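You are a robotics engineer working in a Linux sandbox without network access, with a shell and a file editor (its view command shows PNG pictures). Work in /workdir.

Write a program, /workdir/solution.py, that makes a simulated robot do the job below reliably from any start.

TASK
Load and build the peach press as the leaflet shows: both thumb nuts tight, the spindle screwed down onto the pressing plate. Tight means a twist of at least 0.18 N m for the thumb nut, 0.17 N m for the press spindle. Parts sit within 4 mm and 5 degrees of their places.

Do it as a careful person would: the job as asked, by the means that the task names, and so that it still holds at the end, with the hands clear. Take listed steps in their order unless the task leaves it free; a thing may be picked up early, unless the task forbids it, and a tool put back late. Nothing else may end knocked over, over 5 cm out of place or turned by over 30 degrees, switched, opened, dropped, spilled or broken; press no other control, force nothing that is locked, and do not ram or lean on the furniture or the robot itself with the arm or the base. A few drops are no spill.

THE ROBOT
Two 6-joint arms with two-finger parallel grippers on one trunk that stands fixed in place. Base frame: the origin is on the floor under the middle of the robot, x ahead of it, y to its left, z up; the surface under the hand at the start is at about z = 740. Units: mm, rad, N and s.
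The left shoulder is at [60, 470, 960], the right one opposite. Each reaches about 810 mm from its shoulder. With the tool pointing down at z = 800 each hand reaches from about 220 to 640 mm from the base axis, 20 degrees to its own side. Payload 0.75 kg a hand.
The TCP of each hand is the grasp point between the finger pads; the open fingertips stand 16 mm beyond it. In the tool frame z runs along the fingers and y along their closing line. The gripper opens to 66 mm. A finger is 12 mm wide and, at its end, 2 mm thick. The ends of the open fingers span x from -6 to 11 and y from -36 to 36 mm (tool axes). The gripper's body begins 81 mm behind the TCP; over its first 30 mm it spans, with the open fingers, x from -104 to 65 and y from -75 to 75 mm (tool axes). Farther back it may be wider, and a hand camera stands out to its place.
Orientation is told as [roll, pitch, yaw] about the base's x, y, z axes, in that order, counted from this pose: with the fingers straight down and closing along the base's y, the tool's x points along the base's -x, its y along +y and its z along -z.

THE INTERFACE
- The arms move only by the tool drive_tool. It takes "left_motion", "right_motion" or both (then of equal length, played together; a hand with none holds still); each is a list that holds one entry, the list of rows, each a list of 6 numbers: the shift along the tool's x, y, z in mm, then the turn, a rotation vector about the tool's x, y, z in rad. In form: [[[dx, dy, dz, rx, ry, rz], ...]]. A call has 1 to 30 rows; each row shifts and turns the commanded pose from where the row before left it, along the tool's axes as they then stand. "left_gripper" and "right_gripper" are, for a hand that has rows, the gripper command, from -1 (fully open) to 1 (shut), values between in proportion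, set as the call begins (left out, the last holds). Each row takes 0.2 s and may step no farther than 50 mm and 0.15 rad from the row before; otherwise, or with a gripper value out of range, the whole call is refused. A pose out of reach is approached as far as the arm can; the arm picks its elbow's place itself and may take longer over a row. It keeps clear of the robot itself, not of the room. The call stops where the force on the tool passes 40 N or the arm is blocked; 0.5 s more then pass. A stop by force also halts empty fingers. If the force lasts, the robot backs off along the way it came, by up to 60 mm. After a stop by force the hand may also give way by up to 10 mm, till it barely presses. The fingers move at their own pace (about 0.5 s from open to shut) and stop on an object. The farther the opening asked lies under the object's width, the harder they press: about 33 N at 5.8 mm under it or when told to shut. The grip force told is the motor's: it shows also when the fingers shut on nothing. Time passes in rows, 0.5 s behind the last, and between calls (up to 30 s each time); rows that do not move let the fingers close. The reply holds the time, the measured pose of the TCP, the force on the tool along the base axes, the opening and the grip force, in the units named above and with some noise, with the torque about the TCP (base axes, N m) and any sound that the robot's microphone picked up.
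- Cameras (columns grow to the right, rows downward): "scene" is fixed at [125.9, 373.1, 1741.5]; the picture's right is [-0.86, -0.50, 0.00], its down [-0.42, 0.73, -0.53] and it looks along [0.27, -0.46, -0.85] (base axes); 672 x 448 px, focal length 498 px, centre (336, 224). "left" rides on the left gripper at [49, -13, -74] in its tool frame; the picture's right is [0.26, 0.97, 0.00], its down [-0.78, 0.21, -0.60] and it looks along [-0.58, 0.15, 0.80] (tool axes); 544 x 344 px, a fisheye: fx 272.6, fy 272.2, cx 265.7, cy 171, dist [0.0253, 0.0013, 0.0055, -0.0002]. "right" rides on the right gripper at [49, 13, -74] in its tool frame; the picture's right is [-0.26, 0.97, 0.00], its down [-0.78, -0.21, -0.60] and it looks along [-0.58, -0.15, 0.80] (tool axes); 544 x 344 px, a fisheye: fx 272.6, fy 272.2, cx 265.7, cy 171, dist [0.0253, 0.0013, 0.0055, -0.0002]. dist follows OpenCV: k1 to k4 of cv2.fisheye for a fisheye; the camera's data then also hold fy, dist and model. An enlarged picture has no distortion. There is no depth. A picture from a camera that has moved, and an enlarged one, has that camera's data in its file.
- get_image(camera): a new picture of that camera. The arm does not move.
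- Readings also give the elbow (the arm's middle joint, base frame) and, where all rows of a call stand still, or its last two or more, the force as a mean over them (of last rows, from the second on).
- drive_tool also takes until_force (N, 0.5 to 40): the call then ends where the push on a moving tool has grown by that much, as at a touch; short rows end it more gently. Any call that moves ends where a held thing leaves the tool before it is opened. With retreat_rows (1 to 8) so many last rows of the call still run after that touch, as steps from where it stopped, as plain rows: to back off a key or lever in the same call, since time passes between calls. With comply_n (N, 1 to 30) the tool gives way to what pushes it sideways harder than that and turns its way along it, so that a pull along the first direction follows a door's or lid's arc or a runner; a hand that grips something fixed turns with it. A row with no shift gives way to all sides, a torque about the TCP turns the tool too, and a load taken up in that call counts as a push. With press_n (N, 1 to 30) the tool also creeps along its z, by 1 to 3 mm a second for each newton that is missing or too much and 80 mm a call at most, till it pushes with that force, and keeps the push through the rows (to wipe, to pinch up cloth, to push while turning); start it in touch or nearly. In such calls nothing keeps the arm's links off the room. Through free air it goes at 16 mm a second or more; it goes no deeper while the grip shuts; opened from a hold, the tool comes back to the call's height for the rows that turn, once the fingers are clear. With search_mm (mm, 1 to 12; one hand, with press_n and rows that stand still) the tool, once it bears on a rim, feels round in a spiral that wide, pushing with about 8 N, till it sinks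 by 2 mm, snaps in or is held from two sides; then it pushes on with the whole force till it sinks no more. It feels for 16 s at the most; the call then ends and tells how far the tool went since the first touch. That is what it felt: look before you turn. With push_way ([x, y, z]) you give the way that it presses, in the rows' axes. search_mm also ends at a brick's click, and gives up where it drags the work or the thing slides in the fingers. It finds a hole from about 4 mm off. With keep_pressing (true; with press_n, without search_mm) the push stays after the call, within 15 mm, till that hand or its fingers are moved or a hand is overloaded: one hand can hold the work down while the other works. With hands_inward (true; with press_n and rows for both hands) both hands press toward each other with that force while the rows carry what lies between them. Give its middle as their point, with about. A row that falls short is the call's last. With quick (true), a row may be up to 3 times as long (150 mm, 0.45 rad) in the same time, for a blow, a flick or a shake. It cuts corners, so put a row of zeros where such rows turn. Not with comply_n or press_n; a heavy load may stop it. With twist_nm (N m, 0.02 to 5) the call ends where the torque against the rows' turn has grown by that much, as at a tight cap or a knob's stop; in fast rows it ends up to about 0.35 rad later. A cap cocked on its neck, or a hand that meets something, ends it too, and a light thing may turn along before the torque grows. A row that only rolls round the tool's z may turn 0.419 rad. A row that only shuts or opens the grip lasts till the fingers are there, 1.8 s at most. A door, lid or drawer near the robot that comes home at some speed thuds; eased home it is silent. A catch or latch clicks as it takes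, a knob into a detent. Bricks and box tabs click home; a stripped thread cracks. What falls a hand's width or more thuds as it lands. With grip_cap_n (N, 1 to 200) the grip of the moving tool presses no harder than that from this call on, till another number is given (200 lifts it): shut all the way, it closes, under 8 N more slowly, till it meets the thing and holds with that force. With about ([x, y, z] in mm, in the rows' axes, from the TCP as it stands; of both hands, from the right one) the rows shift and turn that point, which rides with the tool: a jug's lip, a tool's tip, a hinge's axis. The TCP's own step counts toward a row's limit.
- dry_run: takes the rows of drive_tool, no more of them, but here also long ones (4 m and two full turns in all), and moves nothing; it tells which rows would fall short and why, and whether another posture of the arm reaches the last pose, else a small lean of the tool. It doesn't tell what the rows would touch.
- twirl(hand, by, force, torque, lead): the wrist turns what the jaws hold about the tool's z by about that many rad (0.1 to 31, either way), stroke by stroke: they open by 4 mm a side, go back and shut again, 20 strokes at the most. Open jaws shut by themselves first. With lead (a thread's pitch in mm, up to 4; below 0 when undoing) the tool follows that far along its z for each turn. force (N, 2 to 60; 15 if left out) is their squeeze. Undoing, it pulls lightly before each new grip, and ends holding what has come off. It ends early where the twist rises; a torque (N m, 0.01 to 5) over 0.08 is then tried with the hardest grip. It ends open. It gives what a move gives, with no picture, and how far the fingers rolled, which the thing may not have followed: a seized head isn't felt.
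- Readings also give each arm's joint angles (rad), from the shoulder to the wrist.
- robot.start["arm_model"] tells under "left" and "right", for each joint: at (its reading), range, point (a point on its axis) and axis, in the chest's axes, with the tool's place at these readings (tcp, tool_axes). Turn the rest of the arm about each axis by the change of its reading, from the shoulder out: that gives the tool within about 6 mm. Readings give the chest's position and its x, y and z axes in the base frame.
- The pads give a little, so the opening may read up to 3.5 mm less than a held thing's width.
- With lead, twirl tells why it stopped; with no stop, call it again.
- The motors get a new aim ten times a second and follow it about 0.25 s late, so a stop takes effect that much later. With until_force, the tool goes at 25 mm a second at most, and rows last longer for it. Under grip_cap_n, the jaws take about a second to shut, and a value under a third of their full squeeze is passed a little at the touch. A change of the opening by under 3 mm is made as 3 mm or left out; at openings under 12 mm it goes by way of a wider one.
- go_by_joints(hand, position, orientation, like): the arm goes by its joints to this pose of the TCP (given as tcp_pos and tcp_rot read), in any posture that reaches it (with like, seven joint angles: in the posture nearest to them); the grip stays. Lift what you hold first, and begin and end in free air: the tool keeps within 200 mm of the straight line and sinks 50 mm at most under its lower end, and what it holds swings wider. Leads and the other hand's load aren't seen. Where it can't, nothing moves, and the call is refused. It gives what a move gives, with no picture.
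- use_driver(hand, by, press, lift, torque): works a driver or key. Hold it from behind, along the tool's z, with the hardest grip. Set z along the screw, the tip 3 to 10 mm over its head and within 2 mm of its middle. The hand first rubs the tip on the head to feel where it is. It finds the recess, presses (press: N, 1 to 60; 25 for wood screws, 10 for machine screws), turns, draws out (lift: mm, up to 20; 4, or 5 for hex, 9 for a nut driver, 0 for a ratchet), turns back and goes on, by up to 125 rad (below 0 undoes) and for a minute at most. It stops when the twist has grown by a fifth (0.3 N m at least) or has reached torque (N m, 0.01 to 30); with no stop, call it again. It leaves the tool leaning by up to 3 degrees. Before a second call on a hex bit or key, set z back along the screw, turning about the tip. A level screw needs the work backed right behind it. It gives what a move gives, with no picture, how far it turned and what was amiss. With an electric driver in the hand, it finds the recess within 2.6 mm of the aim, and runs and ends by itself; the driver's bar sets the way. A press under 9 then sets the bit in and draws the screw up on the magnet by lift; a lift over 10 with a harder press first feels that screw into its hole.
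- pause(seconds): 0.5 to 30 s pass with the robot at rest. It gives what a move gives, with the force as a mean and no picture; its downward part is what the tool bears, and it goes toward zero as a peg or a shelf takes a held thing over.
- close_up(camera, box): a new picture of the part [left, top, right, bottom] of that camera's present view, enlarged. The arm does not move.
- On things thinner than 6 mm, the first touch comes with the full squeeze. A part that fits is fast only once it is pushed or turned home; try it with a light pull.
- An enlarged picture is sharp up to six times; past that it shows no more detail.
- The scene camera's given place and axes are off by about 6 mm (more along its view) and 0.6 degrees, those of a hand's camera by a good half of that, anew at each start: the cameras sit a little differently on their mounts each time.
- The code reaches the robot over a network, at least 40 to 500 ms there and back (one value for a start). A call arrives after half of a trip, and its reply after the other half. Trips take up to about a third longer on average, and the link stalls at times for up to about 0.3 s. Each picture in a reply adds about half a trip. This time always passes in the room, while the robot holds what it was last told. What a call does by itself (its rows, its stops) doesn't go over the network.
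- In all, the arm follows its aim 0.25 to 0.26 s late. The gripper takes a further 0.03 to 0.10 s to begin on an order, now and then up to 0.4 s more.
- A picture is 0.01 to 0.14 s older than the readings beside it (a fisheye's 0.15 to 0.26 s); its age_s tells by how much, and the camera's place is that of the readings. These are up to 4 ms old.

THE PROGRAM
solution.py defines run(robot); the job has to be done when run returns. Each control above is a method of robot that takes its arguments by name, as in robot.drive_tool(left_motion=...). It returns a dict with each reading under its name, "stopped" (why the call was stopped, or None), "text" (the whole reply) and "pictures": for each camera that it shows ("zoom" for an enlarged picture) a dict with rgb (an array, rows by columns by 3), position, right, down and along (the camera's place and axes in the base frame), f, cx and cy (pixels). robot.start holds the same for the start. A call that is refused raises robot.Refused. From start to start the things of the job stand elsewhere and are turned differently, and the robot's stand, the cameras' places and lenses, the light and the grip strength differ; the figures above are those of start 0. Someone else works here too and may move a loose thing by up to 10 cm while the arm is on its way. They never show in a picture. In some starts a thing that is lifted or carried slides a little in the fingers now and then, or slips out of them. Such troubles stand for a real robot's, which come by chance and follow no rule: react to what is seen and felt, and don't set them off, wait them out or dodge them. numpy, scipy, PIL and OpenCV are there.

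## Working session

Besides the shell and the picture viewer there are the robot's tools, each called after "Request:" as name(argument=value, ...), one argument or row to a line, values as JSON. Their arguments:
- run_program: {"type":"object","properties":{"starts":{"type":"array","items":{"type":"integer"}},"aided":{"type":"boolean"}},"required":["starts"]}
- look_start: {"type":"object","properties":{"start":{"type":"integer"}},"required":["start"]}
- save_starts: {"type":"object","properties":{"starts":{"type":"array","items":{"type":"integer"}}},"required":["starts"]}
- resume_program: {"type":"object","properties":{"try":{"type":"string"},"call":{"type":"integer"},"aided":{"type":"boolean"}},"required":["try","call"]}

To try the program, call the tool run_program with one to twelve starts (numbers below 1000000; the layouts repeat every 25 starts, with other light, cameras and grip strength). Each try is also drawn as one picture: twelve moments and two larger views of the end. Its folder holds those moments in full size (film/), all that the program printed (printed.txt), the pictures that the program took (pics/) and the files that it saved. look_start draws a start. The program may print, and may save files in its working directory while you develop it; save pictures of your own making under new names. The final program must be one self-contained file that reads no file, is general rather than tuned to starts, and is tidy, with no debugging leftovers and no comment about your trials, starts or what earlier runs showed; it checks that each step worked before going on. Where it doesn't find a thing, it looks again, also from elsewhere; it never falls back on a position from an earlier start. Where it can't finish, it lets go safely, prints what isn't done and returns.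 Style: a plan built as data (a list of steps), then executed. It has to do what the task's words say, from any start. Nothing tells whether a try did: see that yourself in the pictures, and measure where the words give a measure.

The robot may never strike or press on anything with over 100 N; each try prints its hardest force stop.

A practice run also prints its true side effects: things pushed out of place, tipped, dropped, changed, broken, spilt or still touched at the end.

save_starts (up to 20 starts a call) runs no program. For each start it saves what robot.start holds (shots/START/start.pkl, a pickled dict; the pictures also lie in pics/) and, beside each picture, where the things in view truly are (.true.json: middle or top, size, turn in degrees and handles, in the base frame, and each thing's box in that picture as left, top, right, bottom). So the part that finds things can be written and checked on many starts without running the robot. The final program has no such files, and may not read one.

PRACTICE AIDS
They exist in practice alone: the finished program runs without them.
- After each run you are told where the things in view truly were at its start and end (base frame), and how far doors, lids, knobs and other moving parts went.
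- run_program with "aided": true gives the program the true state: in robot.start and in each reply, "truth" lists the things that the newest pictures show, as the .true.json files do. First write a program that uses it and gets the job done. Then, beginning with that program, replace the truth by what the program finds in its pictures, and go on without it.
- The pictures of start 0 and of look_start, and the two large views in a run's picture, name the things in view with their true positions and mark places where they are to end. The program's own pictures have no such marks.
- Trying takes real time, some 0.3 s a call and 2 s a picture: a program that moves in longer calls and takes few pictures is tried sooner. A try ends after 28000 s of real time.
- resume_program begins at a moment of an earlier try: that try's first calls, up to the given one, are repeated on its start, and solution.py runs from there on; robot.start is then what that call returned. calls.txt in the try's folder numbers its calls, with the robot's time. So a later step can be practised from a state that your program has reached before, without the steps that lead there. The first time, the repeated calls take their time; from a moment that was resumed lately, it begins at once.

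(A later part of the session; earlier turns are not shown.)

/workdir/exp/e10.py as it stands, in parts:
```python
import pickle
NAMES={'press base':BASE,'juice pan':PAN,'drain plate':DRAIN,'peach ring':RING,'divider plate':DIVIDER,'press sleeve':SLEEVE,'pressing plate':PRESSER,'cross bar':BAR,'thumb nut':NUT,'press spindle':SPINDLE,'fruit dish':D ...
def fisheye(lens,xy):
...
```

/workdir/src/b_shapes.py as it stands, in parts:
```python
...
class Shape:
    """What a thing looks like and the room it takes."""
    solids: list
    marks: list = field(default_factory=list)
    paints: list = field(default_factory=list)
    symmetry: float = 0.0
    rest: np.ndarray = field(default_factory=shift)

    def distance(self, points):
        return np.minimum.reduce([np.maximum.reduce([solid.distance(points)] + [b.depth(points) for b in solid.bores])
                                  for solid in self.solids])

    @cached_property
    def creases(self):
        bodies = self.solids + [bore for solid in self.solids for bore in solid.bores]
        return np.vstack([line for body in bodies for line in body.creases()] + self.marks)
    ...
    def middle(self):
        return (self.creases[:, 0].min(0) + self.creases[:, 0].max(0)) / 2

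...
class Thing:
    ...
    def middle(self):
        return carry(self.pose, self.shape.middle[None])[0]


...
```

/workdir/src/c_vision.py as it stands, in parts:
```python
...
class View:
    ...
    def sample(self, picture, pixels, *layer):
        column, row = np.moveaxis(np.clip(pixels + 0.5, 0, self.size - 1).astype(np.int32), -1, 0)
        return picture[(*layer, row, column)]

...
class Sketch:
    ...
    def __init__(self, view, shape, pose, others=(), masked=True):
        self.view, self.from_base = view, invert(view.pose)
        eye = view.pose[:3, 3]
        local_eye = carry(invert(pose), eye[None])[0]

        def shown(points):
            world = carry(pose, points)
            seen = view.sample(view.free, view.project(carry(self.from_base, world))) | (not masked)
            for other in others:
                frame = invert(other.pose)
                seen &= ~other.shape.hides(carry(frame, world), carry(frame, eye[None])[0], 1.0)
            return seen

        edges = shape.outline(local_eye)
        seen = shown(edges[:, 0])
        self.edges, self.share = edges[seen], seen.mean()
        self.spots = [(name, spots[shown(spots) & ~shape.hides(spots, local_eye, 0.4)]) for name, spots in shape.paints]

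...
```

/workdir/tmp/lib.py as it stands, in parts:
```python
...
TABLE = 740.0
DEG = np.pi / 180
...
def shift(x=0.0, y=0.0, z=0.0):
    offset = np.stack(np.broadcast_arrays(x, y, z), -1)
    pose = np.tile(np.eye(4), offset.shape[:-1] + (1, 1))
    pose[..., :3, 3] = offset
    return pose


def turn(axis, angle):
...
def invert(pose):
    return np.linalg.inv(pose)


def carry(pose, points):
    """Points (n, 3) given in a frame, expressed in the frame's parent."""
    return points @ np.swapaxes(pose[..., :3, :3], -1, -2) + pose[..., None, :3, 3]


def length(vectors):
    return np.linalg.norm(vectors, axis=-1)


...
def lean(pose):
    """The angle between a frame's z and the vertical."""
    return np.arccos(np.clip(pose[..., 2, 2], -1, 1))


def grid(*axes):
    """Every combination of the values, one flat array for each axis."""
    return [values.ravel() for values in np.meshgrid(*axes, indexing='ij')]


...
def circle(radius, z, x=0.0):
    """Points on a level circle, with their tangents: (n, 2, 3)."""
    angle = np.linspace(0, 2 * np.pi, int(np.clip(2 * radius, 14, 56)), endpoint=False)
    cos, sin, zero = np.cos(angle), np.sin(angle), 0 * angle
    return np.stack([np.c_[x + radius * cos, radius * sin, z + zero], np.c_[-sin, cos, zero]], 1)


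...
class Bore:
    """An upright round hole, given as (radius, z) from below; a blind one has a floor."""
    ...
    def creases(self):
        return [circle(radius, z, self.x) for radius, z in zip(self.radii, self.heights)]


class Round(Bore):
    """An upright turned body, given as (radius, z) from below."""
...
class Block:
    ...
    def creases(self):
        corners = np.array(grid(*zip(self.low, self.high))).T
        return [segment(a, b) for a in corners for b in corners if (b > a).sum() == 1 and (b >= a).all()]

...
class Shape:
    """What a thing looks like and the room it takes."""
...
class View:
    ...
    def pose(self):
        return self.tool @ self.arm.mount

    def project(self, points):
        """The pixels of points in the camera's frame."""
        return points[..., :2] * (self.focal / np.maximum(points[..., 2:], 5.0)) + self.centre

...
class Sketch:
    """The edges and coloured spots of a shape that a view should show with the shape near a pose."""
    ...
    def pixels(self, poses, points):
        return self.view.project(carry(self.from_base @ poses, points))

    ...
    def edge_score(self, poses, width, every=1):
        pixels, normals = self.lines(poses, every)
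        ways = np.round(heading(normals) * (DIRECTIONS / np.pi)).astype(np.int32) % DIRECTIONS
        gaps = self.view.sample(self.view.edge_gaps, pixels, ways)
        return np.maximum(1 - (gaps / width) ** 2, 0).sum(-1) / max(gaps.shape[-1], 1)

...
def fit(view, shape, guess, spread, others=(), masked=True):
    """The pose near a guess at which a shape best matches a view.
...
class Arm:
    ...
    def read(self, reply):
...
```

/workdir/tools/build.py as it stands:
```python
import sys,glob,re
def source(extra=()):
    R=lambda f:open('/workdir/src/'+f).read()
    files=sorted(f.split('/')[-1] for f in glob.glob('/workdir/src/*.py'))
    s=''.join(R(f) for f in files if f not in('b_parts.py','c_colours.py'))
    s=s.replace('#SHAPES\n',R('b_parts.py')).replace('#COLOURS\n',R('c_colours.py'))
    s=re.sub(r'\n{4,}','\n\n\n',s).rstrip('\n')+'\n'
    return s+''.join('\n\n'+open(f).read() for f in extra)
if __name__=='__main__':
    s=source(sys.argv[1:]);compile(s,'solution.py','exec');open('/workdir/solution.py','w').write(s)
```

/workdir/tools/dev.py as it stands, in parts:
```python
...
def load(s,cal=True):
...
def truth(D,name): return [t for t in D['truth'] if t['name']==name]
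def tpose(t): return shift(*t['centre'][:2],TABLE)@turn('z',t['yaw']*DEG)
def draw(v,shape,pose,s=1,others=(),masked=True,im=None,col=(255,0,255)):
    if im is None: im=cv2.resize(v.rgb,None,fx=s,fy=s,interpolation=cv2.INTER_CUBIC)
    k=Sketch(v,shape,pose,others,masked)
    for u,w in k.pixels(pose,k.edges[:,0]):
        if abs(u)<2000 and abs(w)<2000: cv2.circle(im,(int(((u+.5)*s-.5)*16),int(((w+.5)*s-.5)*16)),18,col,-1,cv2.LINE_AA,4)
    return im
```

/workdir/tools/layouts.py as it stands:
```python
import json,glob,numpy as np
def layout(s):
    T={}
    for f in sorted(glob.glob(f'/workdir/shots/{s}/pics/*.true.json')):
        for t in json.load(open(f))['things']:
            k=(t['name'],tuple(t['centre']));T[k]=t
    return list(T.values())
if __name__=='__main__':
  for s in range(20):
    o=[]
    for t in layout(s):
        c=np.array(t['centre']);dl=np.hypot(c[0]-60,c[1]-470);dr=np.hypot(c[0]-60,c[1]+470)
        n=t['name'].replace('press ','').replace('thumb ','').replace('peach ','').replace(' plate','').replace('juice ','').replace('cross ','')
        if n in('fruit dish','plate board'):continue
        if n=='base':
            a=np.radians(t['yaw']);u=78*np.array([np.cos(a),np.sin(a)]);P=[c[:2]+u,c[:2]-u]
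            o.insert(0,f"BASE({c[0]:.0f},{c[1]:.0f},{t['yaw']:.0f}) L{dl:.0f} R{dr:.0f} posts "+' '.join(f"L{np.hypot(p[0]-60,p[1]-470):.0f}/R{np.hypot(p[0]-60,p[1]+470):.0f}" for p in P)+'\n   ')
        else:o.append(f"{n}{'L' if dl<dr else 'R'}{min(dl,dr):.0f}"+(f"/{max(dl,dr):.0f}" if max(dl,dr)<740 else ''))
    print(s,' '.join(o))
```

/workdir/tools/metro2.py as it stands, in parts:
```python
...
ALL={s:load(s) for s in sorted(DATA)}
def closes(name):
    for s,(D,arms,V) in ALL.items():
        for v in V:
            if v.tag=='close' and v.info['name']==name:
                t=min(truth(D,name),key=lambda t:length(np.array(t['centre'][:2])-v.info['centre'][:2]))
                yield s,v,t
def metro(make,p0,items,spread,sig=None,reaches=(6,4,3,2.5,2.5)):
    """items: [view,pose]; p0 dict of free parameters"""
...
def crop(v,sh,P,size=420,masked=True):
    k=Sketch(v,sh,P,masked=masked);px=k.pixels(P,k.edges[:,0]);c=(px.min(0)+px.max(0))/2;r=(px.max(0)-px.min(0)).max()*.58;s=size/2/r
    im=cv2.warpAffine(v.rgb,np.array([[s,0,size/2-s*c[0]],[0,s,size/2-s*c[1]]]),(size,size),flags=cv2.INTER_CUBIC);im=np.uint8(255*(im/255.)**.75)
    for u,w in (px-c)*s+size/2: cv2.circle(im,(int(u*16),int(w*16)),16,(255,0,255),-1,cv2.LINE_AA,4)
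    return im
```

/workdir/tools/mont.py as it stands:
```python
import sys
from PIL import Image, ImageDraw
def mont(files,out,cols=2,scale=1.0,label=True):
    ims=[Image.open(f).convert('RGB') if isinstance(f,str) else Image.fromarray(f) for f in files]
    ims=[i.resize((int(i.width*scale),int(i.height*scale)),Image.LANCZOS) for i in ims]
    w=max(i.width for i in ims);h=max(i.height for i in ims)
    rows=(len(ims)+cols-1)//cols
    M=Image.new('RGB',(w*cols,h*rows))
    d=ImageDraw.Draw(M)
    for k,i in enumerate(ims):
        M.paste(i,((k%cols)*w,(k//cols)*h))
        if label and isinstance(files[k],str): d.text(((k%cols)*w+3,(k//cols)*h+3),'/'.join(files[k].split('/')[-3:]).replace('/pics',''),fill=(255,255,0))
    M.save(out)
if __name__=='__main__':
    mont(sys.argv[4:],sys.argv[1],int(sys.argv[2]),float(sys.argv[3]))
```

View /workdir/tmp/m.png

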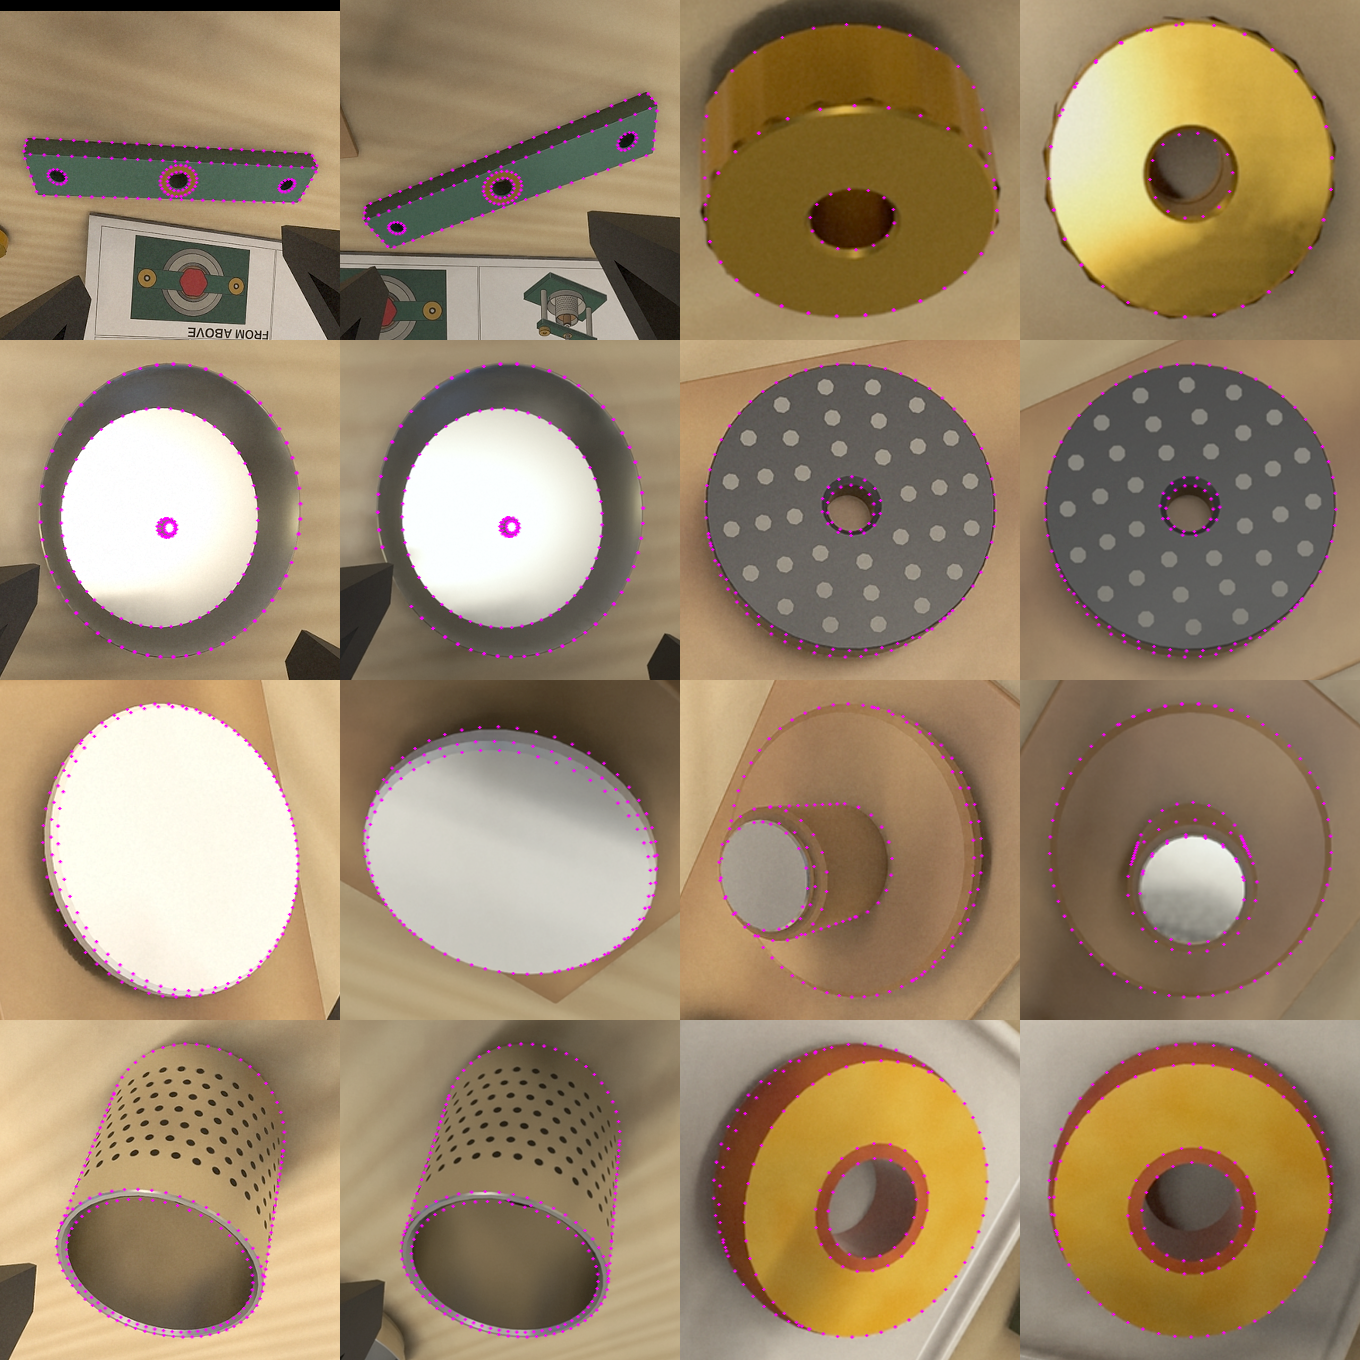

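```bash
cd /workdir && cat > tmp/t7.py <<'E'
exec(open('/workdir/tools/metro2.py').read())
ims=[]
def go(name,make,p0,z,flat=True,sp=[3,3,.3,.003,.003,.003],show=(0,3),**k):
    sh=make(**p0);items=[]
    for s,v,t in closes(name):
        if t['tilt']>0:continue
        f=fit(v,sh,tpose(t)@shift(z=z),[2,2,.3,.003,.003,.01])
        if f.edges>.35:items.append([v,f.pose@shift(z=TABLE+z-f.pose[2,3])])
    print(name,len(items),end=' ')
    sh,P=metro(make,p0,items,sp,reaches=(4,3,2.5,2.5),**k)
    for i in show:ims.append(crop(items[i][0],sh,P[i],340))
go('thumb nut',lambda r,z0,hr,hc,rt,z1,zh:Shape([Round((8,0),(8,z0)),Round((r,z0),(r,z1),(rt,17),bores=[Bore((hr,zh),(hc,17))])]),dict(r=14.9,z0=5.8,hr=4.3,hc=4.9,rt=14.2,z1=16.2,zh=16.4),0,show=(0,6))
go('divider plate',lambda r,z1,rt:Shape([Round((r,0),(r,z1),(rt,5))]),dict(r=27.9,z1=3.5,rt=26.6),20,show=(1,3))
go('pressing plate',lambda r,z1,rt,h,kr,kh,k2,h2,cr,ch:Shape([Round((r,0),(r,z1),(rt,h)),Round((kr,h),(kr,kh),(k2,h2)),Round((cr,ch-.01),(cr,ch))]),dict(r=27.9,z1=5,rt=26.7,h=6.3,kr=11.1,kh=34.2,k2=9.8,h2=35.8,cr=8.8,ch=37.3),20)
go('press sleeve',lambda r,z1,rt,r2,z2,ri:Shape([Round((r,0),(r,z1),(rt,66),bores=[Bore((ri,0),(ri,z2),(r2,66))])]),dict(r=32.5,z1=65,rt=31.7,r2=30.7,z2=64.5,ri=29.4),0)
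mk=lambda rh,z0,z1,rt,rs,zt,r0:Shape([Round((1.5,0),(r0,3),(r0,zt)),Round((rs,zt),(rs,z0)),Round((rh,z0),(rh,z1),(rt,78))])
p0=dict(rh=24.2,z0=60,z1=77,rt=23.3,rs=5.6,zt=16,r0=4.1);sh=mk(**p0);items=[]
for s,v,t in closes('press spindle'):
    best=None
    for yaw in np.arange(0,360,15):
        G=shift(*t['centre'])@turn('z',yaw*DEG)@turn('y',t['tilt']*DEG)@shift(z=-39);k=Sketch(v,sh,G);sc=k.edge_score(G,14)
        if best is None or sc>best[0]:best=sc,G,yaw
    f=fit(v,sh,best[1],[2,2,1,.03,.03,.15]);print(s,t['yaw'],t['tilt'],best[2],round(f.edges,2),f.pose[:3,3],lean(f.pose)/DEG,carry(f.pose,np.array([[0,0,39.]]))[0]-t['centre']);items.append([v,f.pose])
sh,P=metro(mk,p0,items,[1,1,.5,.02,.02,.05],reaches=(6,4,3,3))
for i in(0,3,5,7):ims.append(crop(items[i][0],sh,P[i],340))
mont(ims,'tmp/m.png',4,1)
E
time python tmp/t7.py
```

```text
thumb nut 20 r=14.96(0.01) z0=5.31(0.05) hr=4.36(0.02) hc=4.92(0.02) rt=14.57(0.02) z1=16.54(0.04) zh=16.29(0.05) | med 0.31 dz -0.0
divider plate 11 r=28.01(0.03) z1=3.68(0.05) rt=27.11(0.03) | med 0.45 dz -0.02
pressing plate 11 r=28.15(0.03) z1=5.16(0.13) rt=26.65(0.03) h=6.75(0.12) kr=11.06(0.02) kh=34.09(0.13) k2=9.33(0.04) h2=34.79(0.16) cr=8.84(0.02) ch=37.00(0.13) | med 0.19 dz 0.0
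press sleeve 11 r=32.56(0.03) z1=65.56(0.04) rt=32.17(0.04) r2=31.00(0.03) z2=64.27(0.04) ri=29.56(0.03) | med 0.25 dz 0.03
0 26.0 71 270 0.54 [ 733.49 -495.28  744.95] 71.84585040410279 [1.4  0.79 1.1 ]
3 102.0 71 225 0.49 [ 480.79 -264.18  743.32] 72.65692954932719 [ 1.63 -0.01 -1.06]
4 -175.0 71 285 0.54 [ 387.2  -479.84  746.89] 73.79919912074335 [-0.05  0.29  1.77]
6 178.0 71 0 0.49 [ 321.02 -405.37  741.44] 67.63177510067355 [-0.92 -0.8   0.28]
10 52.0 76 195 0.48 [ 642.87 -359.47  749.48] 78.35241897684679 [ 0.35 -0.64 -0.64]
12 148.0 71 330 0.55 [ 555.41 -259.95  744.68] 73.84330268448075 [-1.14  1.34 -0.47]
13 -32.0 71 150 0.61 [ 337.99 -513.81  746.05] 73.74763455943659 [ 0.64 -2.56  0.97]
14 117.0 90 300 0.55 [ 610.68 -255.83  769.35] 89.40544174357184 [ 3.3  -1.11 -1.25]
16 7.0 71 135 0.51 [ 681.3  -408.3   745.28] 73.30657888327448 [-1.15 -0.95  0.48]
17 -134.0 71 345 0.49 [ 634.   -506.76  743.82] 70.87005096553646 [ 1.96 -3.06  0.6 ]
18 -147.0 71 90 0.56 [ 387.75 -661.38  745.13] 72.02491293366701 [ 1.55 -2.3   1.16]
rh=23.82(0.05) z0=60.97(0.07) z1=77.78(0.07) rt=23.50(0.07) rs=5.56(0.05) zt=16.01(0.09) r0=4.18(0.07) | med 0.75 dz -0.11
real	0m24.816s
user	0m22.705s
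sys	0m2.527s
```

View /workdir/tmp/m.png

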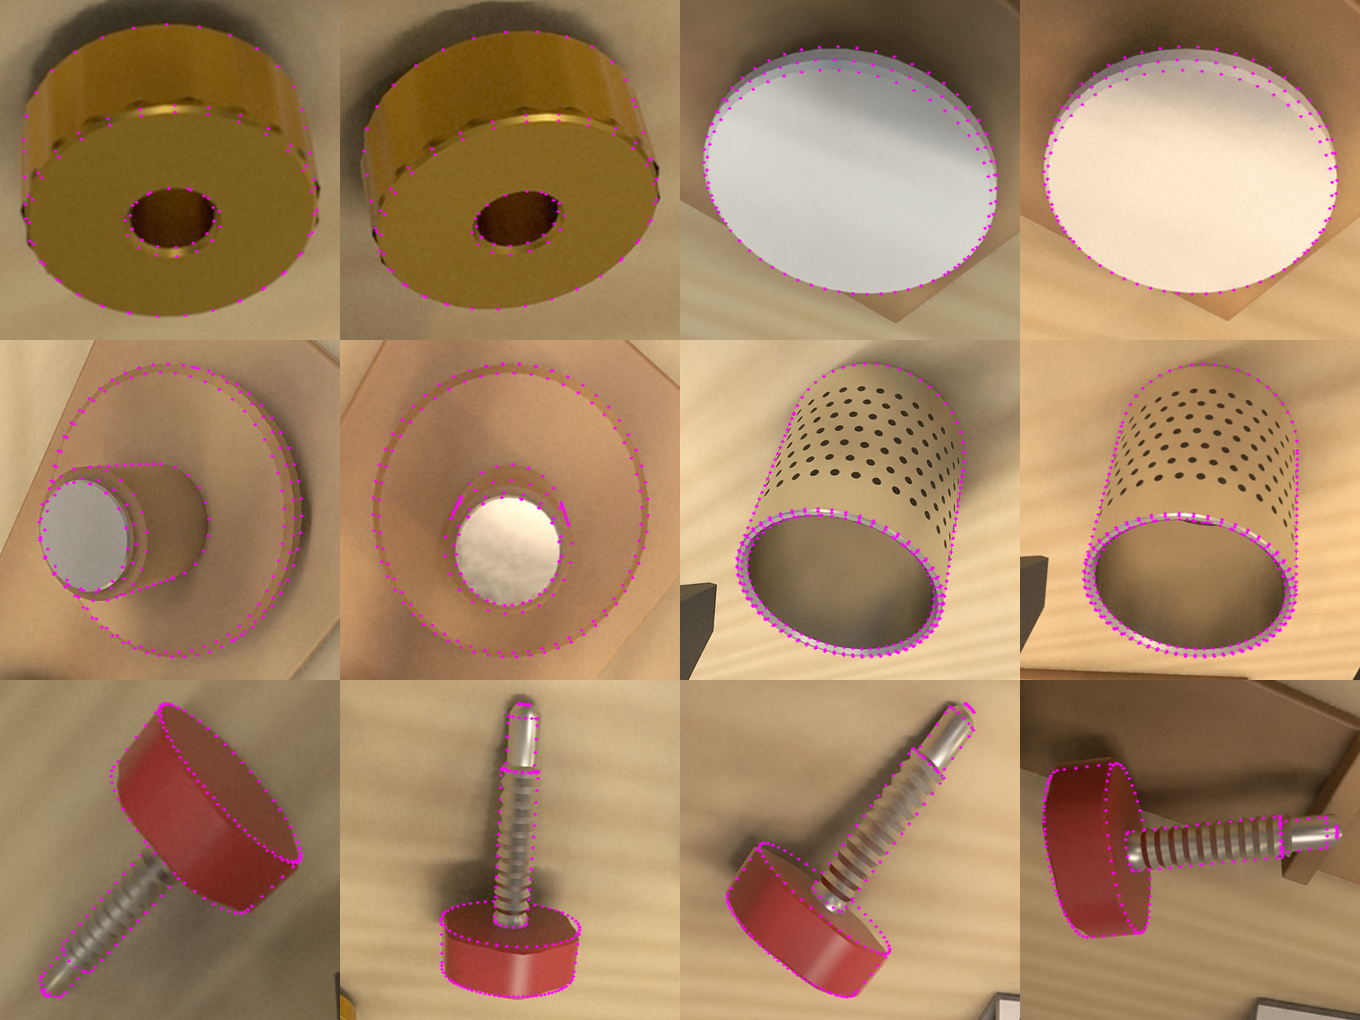

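```bash
cd /workdir && cat > tmp/t8.py <<'E'
exec(open('/workdir/tools/metro2.py').read())
ims=[]
sh=Shape([Round((1.5,0),(4.1,3),(4.1,16)),Round((5.6,16),(5.6,61)),Round((24,61),(24,78))])
for s,v,t in closes('press spindle'):
    if s not in(3,10,18):continue
    G=shift(*t['centre'])@turn('z',{3:225,10:195,18:90}[s]*DEG)@turn('y',t['tilt']*DEG)@shift(z=-39)
    P=fit(v,sh,G,[1,1,1,.01,.01,.15]).pose
    x,y=np.meshgrid(np.arange(-30,30,.14),np.arange(-30,30,.14));X=np.c_[x.ravel(),y.ravel(),78+0*x.ravel()]
    px=v.project(carry(invert(v.pose)@P,X)).reshape(x.shape+(2,)).astype(np.float32)
    im=cv2.remap(v.rgb,px,None,cv2.INTER_CUBIC);im=np.uint8(255*(im/255.)**.6)
    for r in(22,25):cv2.circle(im,(214,214),int(r/.14),(0,255,255),1)
    ims.append(im)
mont(ims,'tmp/m.png',3,1)
E
python tmp/t8.py
```

```text
(no output)
```

View /workdir/tmp/m.png

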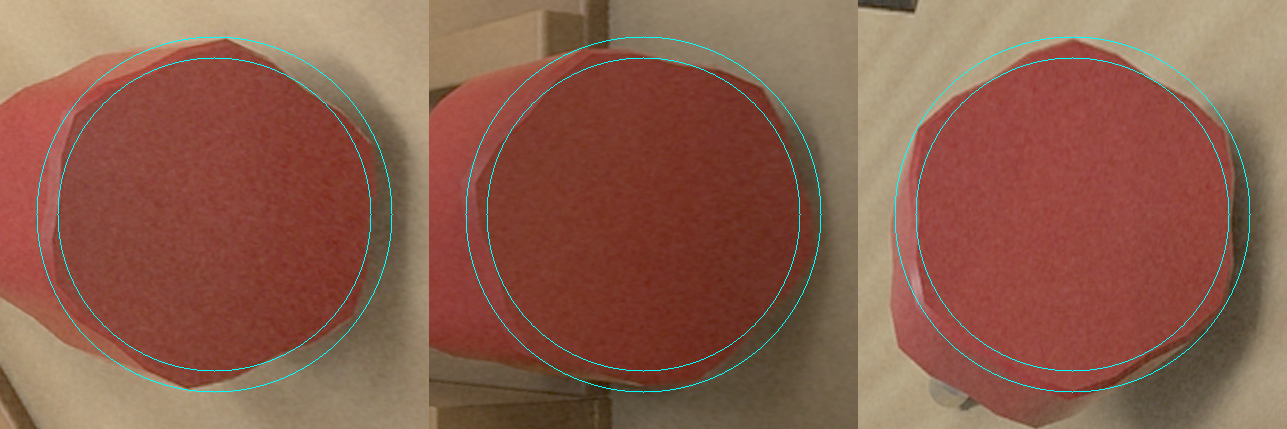

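```bash
cd /workdir && cat > tmp/t9.py <<'E'
exec(open('/workdir/tools/metro2.py').read())
ims=[]
def views(name,sh,n=14):
    o=[]
    for s,(D,arms,V) in ALL.items():
        for t in truth(D,name):
          for v in V:
            if v.tag=='fingers':continue
            P=tpose(t);k=Sketch(v,sh,P)
            if k.share>.85 and (carry(invert(v.pose)@P,sh.creases[:,0])[:,2]>40).all():o.append((np.ptp(k.pixels(P,k.edges[:,0]),axis=0).max(),s,v,P))
    return sorted(o,key=lambda x:-x[0])[:n]
def go(name,make,p0,show=(0,1,2,3),sig=None):
    sh=make(**p0);items=[[v,P] for _,s,v,P in views(name,sh)]
    print(name,len(items),end=' ')
    sh,P=metro(make,p0,items,[1,1,.3,.002,.002,.01],sig,reaches=(12,9,6,4,3,2.5))
    for i in show:ims.append(crop(items[i][0],sh,P[i],400))
go('spindle rest',lambda t,a,b,w,h,c:Shape([Block((-130,-25,0),(130,25,t)),Block((a-w,-25,t),(a+w,25,h)),Block((b-w,-25,t),(b+w,25,h)),Block((c,-25,t),(130,25,40))]),dict(t=4,a=-85,b=20,w=4,h=20,c=80),sig=dict(a=10,b=10,h=6,c=6),show=(0,1,2))
go('fruit dish',lambda a,b,c,d,h:Shape([Block((-a,-b,h-.01),(a,b,h)),Block((-c,-d,3.99),(c,d,4))]),dict(a=80,b=45,c=73,d=38,h=8),show=(0,1,2))
go('plate board',lambda a,b,h:Shape([Block((-a,-b,0),(a,b,h))]),dict(a=125,b=40,h=8),sig=dict(h=5),show=(0,1,2))
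mont(ims,'tmp/m.png',3,1)
E
time python tmp/t9.py
```

```text
spindle rest 14 t=5.28(0.15) a=-79.93(0.10) b=19.97(0.09) w=4.59(0.05) h=15.28(0.21) c=80.00(6.00) | med 0.32 dz 0.02
fruit dish 14 a=79.83(0.06) b=44.77(0.04) c=75.08(0.06) d=39.52(0.04) h=6.59(0.14) | med 0.36 dz 0.0
plate board 14 a=125.33(0.11) b=40.14(0.07) h=9.00(0.19) | med 0.29 dz 0.01
real	0m17.288s
user	0m16.161s
sys	0m1.403s
```

View /workdir/tmp/m.png

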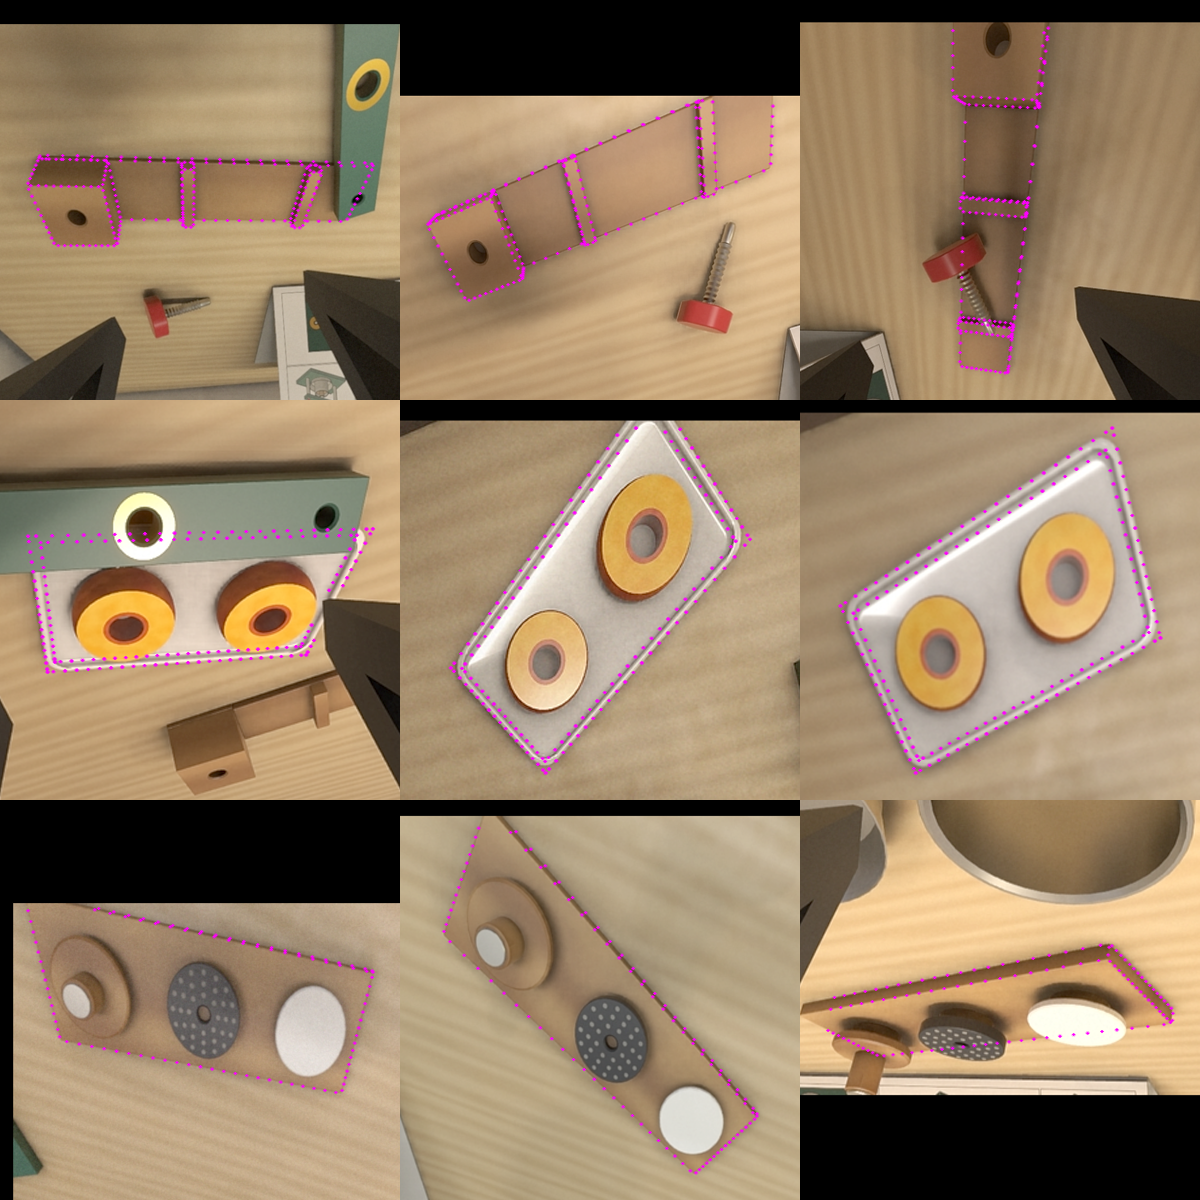

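```bash
cd /workdir && cat > src/b_parts.py <<'E'
def around(radius, z, count=10):
    angle = np.linspace(0, 2 * np.pi, count, endpoint=False)
    return np.c_[radius * np.cos(angle), radius * np.sin(angle), z + 0 * angle]


def spots(xs, ys, z):
    return np.array(grid(xs, ys, [z]), float).T


POST_X, BASE_TOP, RECESS_FLOOR, POST_TOP, STUD_TOP = 78.0, 17.3, 12.3, 115.0, 143.0
POSTS = (-POST_X, POST_X)
PEDESTAL, DISH_FLOOR = 20.0, 4.0

BASE = Shape([Block((-100, -65, 0), (100, 65, BASE_TOP),
                    [Bore((48.7, RECESS_FLOOR), (48.7, 16), (50, BASE_TOP), blind=True)])]
             + [Round((8, BASE_TOP), (8, POST_TOP), x=x) for x in POSTS]
             + [Round((4, POST_TOP), (4, STUD_TOP - 1), (3, STUD_TOP), x=x) for x in POSTS],
             paints={'green': spots((-94, -60, -20, 20, 60, 94), (-59, -30, 30, 59), BASE_TOP)}, symmetry=np.pi)
PAN = Shape([Round((46.5, 0), (56, 27), bores=[Bore((46.7, 5), (54.8, 27), blind=True)]),
             Round((4, 5), (4, 10), (2.5, 12))],
            paints={'grey': np.vstack([around(38, 5), around(18, 5, 5)])})
DRAIN = Shape([Round((28, 0), (28, 7.6), bores=[Bore((4.6, 6.4), (5.8, 7.6))])],
              paints={'slate': np.vstack([around(26, 7.6), around(9, 7.6, 4)])}, rests=[shift(z=PEDESTAL), shift()])
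RING = Shape([Round((24.5, 0), (26.1, 8), (24.5, 16), bores=[Bore((9, 16))])], [circle(11.5, 16)],
             paints={'peach': np.vstack([around(21, 16), around(15, 16, 5)])}, rests=[shift(z=DISH_FLOOR)])
DIVIDER = Shape([Round((28, 1), (28, 3.8), (27, 5))], paints={'white': np.vstack([around(23, 5), around(8, 5, 4)])},
                rests=[shift(z=PEDESTAL), shift()])
SLEEVE = Shape([Round((32.5, 0), (32.5, 65.6), bores=[Bore((29.5, 0), (29.5, 64.3), (31, 66))])])
PRESSER = Shape([Round((28.1, 0), (28.1, 5.2), (26.7, 6.8)), Round((11, 6.8), (11, 34.1)), Round((8.8, 34.1), (8.8, 37))],
                paints={'brown': around(20, 6.8), 'grey': around(4, 37, 4)}, rests=[shift(z=PEDESTAL), shift()])
BAR = Shape([Block((-94, -15, 0), (94, 15, 16), [Bore((5.4, 16), x=x) for x in POSTS] + [Bore((7.4, 16))])],
            [circle(12.4, 16)], paints={'green': spots((-89, -62, -42, -22, 22, 42, 62, 89), (-9, 9), 16)},
            symmetry=np.pi)
NUT = Shape([Round((9, 0), (9, 5.4)), Round((15, 5.4), (15, 16.5), (14.5, 17), bores=[Bore((4.4, 16.3), (4.9, 17))])],
            paints={'brass': around(10, 17, 8)})
SPINDLE = Shape([Round((2, 0), (4.1, 3), (4.1, 16)), Round((5.5, 16), (5.5, 61)), Round((23.8, 61), (23.8, 78))],
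                paints={'red': np.vstack([around(23.8, 69), around(15, 78, 6), around(16, 61, 6)])},
                rests=[shift(z=3.5) @ turn('y', 71 * DEG), shift(z=28) @ turn('y', 90 * DEG)])
DISH = Shape([Block((-80, -45, 0), (80, 45, DISH_FLOOR))]
             + [Block((-80, y, DISH_FLOOR), (80, y + 5, 7)) for y in (-45, 40)]
             + [Block((x, -45, DISH_FLOOR), (x + 5, 45, 7)) for x in (-80, 75)],
             paints={'grey': np.vstack([spots((-70, 0, 70), (-30, 0, 30), DISH_FLOOR)])}, symmetry=np.pi)
BOARD = Shape([Block((-125, -40, 0), (125, 40, 9))] + [Round((20, 9), (20, PEDESTAL), x=x) for x in (-85, 0, 85)],
              paints={'brown': spots((-119, -43, 43, 119), (-33, -20, 20, 33), 9)}, symmetry=np.pi)
REST = Shape([Block((-130, -25, 0), (130, 25, 5)), Block((80, -25, 5), (130, 25, 40), [Bore((7, 40), x=105)])]
             + [Block((x - 4.7, -25, 5), (x + 4.7, 25, 15.3)) for x in (-80, 20)],
             paints={'brown': np.vstack([spots((-120, -95, -60, -30, 0, 45), (-17, 17), 5),
                                         spots((88, 122), (-17, 17), 40)])}, symmetry=2 * np.pi)
LEAFLET = Shape([Block((-210, 0, -150), (210, 297, 0))], symmetry=2 * np.pi, rests=[turn('x', 63 * DEG)])
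E
python - <<'E'
import re
f='/workdir/src/b_shapes.py';s=open(f).read()
s=s.replace("""    paints: list = field(default_factory=list)
    symmetry: float = 0.0
    rest: np.ndarray = field(default_factory=shift)
""","""    paints: dict = field(default_factory=dict)
    symmetry: float = 0.0
    rests: list = field(default_factory=lambda: [shift()])
""")
open(f,'w').write(s)
f='/workdir/src/c_vision.py';s=open(f).read()
s=s.replace("for name, spots in shape.paints]","for name, spots in shape.paints.items()]")
open(f,'w').write(s)
E
cat >> tools/dev.py <<'E'
NAMES={'press base':BASE,'juice pan':PAN,'drain plate':DRAIN,'peach ring':RING,'divider plate':DIVIDER,'press sleeve':SLEEVE,'pressing plate':PRESSER,'cross bar':BAR,'thumb nut':NUT,'press spindle':SPINDLE,'fruit dish':DISH,'plate board':BOARD,'spindle rest':REST,'leaflet':LEAFLET}
E
cat > tmp/t10.py <<'E'
exec(open('/workdir/tools/metro2.py').read())
from collections import defaultdict
C=defaultdict(list);yaws={0:270,3:225,4:285,6:0,10:195,12:330,13:150,14:300,16:135,17:345,18:90}
for s,(D,arms,V) in ALL.items():
    print(s,[a.table_colour for a in arms.values()])
    T=[]
    for t in D['truth']:
        sh=NAMES[t['name']]
        if sh is LEAFLET or (sh is BAR and t['tilt']>2):continue
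        P=tpose(t)@sh.rests[0] if sh is not SPINDLE else shift(*t['centre'])@turn('z',yaws[s]*DEG)@turn('y',t['tilt']*DEG)@shift(z=-39)
        T.append(Thing(t['name'],sh,P))
    for v in V:
        if v.tag not in('survey','close'):continue
        rel=v.colours-v.arm.table_colour
        if v.tag=='survey':C['table','',v.tag].append(rel[60:300:40,100:440:40].reshape(-1,3))
        for t in T:
            if v.tag=='close' and v.info['name']!=t.name:continue
            if not v.sample(v.free,v.project(carry(invert(v.pose),t.middle[None])))[0]:continue
            k=Sketch(v,t.shape,t.pose,[o for o in T if o is not t and length(o.middle-t.middle)<160])
            for n,sp in k.spots:
                if len(sp):C[t.name,n,v.tag].append(v.sample(rel,k.pixels(t.pose,sp)))
for k in sorted(C):
    x=np.vstack(C[k]);print(k,len(x),*[np.percentile(x[:,i],[3,15,50,85,97]) for i in range(3)])
E
time python tmp/t10.py
```

```text
0 [array([ 0.17, -0.29,  5.32], dtype=float32), array([ 0.17, -0.33,  5.06], dtype=float32)]
3 [array([ 0.13, -0.28,  5.1 ], dtype=float32), array([ 0.2 , -0.34,  4.97], dtype=float32)]
4 [array([ 0.18, -0.31,  5.27], dtype=float32), array([ 0.22, -0.34,  4.88], dtype=float32)]
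6 [array([ 0.26, -0.4 ,  5.41], dtype=float32), array([ 0.18, -0.36,  5.12], dtype=float32)]
10 [array([ 0.1 , -0.26,  5.1 ], dtype=float32), array([ 0.17, -0.32,  4.99], dtype=float32)]
12 [array([ 0.1 , -0.25,  5.18], dtype=float32), array([ 0.21, -0.33,  5.23], dtype=float32)]
13 [array([ 0.22, -0.35,  5.39], dtype=float32), array([ 0.19, -0.36,  5.11], dtype=float32)]
14 [array([ 0.15, -0.32,  5.12], dtype=float32), array([ 0.24, -0.38,  4.93], dtype=float32)]
16 [array([ 0.12, -0.26,  5.13], dtype=float32), array([ 0.18, -0.31,  5.06], dtype=float32)]
17 [array([ 0.18, -0.27,  5.11], dtype=float32), array([ 0.18, -0.29,  5.06], dtype=float32)]
18 [array([ 0.17, -0.24,  5.14], dtype=float32), array([ 0.13, -0.23,  4.93], dtype=float32)]
('cross bar', 'green', 'close') 80 [-0.57 -0.56 -0.53 -0.51 -0.46] [0.03 0.05 0.08 0.11 0.12] [-0.79 -0.73 -0.61 -0.51 -0.38]
('cross bar', 'green', 'survey') 154 [-0.54 -0.52 -0.45 -0.36 -0.32] [0.06 0.08 0.1  0.13 0.18] [-0.7  -0.65 -0.53 -0.39 -0.31]
('divider plate', 'white', 'close') 154 [-0.16 -0.14 -0.12 -0.12 -0.11] [0.19 0.21 0.22 0.23 0.24] [-0.17  0.05  0.17  0.23  0.26]
('divider plate', 'white', 'survey') 428 [-0.26 -0.2  -0.13 -0.12  0.01] [-0.04  0.21  0.22  0.25  0.33] [0.01 0.15 0.23 0.32 0.39]
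('drain plate', 'slate', 'close') 154 [-0.14 -0.13 -0.12 -0.1   0.05] [0.01 0.21 0.25 0.27 0.28] [-1.48 -1.2  -0.87 -0.67 -0.38]
('drain plate', 'slate', 'survey') 445 [-0.13 -0.12 -0.1   0.01  0.08] [-0.04  0.04  0.22  0.25  0.27] [-1.15 -0.99 -0.82 -0.52 -0.04]
('fruit dish', 'grey', 'survey') 158 [-0.15 -0.13 -0.11 -0.1  -0.09] [0.18 0.21 0.23 0.25 0.27] [-0.1   0.04  0.19  0.33  0.43]
('juice pan', 'grey', 'close') 165 [-0.26 -0.19 -0.14 -0.12 -0.11] [0.17 0.2  0.24 0.3  0.39] [-0.    0.14  0.28  0.45  0.59]
('juice pan', 'grey', 'survey') 313 [-0.26 -0.21 -0.15 -0.11 -0.01] [0.03 0.19 0.25 0.33 0.38] [-0.07  0.14  0.28  0.43  0.61]
('peach ring', 'peach', 'close') 321 [0.13 0.16 0.19 0.22 0.25] [-1.33 -1.18 -1.04 -0.9  -0.75] [-0.29 -0.14  0.09  0.28  0.36]
('peach ring', 'peach', 'survey') 585 [-0.11  0.02  0.14  0.18  0.21] [-1.09 -0.95 -0.64 -0.1   0.11] [-0.05  0.23  0.34  0.43  0.61]
('plate board', 'brown', 'survey') 442 [0.   0.08 0.1  0.13 0.15] [-0.19 -0.15 -0.1  -0.05  0.01] [-0.25 -0.18 -0.1  -0.    0.12]
('press base', 'green', 'close') 463 [-0.56 -0.53 -0.47 -0.35 -0.3 ] [0.04 0.06 0.1  0.16 0.18] [-0.76 -0.7  -0.55 -0.42 -0.29]
('press base', 'green', 'survey') 390 [-0.53 -0.5  -0.41 -0.32 -0.  ] [-0.01  0.06  0.12  0.17  0.18] [-0.75 -0.65 -0.47 -0.28 -0.04]
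('press spindle', 'red', 'close') 116 [0.09 0.33 0.82 1.02 1.08] [-0.22 -0.09  0.    0.16  0.21] [-0.93 -0.72 -0.4  -0.12  0.03]
('press spindle', 'red', 'survey') 233 [0.07 0.34 0.9  1.06 1.1 ] [-0.16 -0.07  0.    0.16  0.23] [-0.84 -0.51 -0.25 -0.05  0.05]
('pressing plate', 'brown', 'close') 102 [0.08 0.1  0.13 0.16 0.18] [-0.18 -0.12 -0.05  0.    0.02] [-0.71 -0.58 -0.42 -0.25  0.08]
('pressing plate', 'brown', 'survey') 237 [0.01 0.11 0.13 0.16 0.18] [-0.18 -0.14 -0.08 -0.02  0.02] [-0.45 -0.31 -0.22 -0.11  0.04]
('pressing plate', 'grey', 'close') 44 [-0.13 -0.12 -0.11 -0.09 -0.09] [0.15 0.18 0.19 0.21 0.21] [-0.53 -0.42 -0.11  0.17  0.29]
('pressing plate', 'grey', 'survey') 113 [-0.12 -0.12 -0.11 -0.08  0.06] [-0.04  0.15  0.2   0.21  0.22] [-0.37 -0.23 -0.09  0.13  0.39]
('spindle rest', 'brown', 'close') 147 [-0.35  0.08  0.1   0.14  0.17] [-0.19 -0.09 -0.03  0.03  0.09] [-0.78 -0.48 -0.23 -0.04  0.03]
('spindle rest', 'brown', 'survey') 365 [-0.41  0.09  0.13  0.16  0.19] [-0.18 -0.15 -0.1  -0.03  0.07] [-0.7  -0.35 -0.14  0.    0.08]
('table', '', 'survey') 4968 [-0.39 -0.09 -0.    0.03  0.12] [-0.09 -0.04  0.    0.13  0.26] [-1.12 -0.55 -0.01  0.14  0.25]
('thumb nut', 'brass', 'close') 163 [-0.2  -0.14  0.13  0.16  0.18] [-1.08 -1.01 -0.82 -0.3   0.24] [-0.6  -0.45 -0.26  0.49  0.55]
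('thumb nut', 'brass', 'survey') 381 [-0.08  0.01  0.13  0.16  0.18] [-1.01 -0.92 -0.83 -0.51  0.02] [-0.57 -0.32 -0.07  0.27  0.5 ]
real	0m12.529s
user	0m10.797s
sys	0m1.953s
```

```bash
cd /workdir && cat > tmp/t11.py <<'E'
exec(open('/workdir/tools/dev.py').read())
D,arms,V=load(int(sys.argv[1]));ims=[]
t=truth(D,'leaflet');print(t)
for v in V:
    if v.tag=='survey':
        im=v.rgb.copy()
        if t: im=draw(v,LEAFLET,tpose(t[0])@shift(y=-96)@LEAFLET.rests[0],im=im)
        im[~v.free]//=2;ims.append(im)
mont(ims,'tmp/m.png',4,.7)
E
python tmp/t11.py 14; python - <<'E'
import sys;sys.path.insert(0,'/workdir/tools')
from layouts import *
for s in range(20):
    print(s,[(t['centre'],t['yaw'],t['size']) for t in layout(s) if t['name']=='leaflet'],end='; ')
E
```

```text
[{'name': 'leaflet', 'centre': [805.0, -18.0, 873.0], 'size': [420.0, 193.0, 265.0], 'yaw': -86.0, 'tilt': 0, 'foot_top_z': [740.0, 1005.0]}]
0 []; 1 []; 2 []; 3 []; 4 [([745.0, 15.0, 873.0], -94.0, [420.0, 193.0, 265.0])]; 5 [([713.0, 75.0, 873.0], -91.0, [420.0, 193.0, 265.0])]; 6 []; 7 []; 8 []; 9 [([746.0, -60.0, 873.0], -90.0, [420.0, 193.0, 265.0])]; 10 [([781.0, -60.0, 873.0], -90.0, [420.0, 193.0, 265.0])]; 11 []; 12 []; 13 []; 14 []; 15 [([692.0, 65.0, 873.0], -84.0, [420.0, 193.0, 265.0])]; 16 []; 17 []; 18 []; 19 []; 
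```

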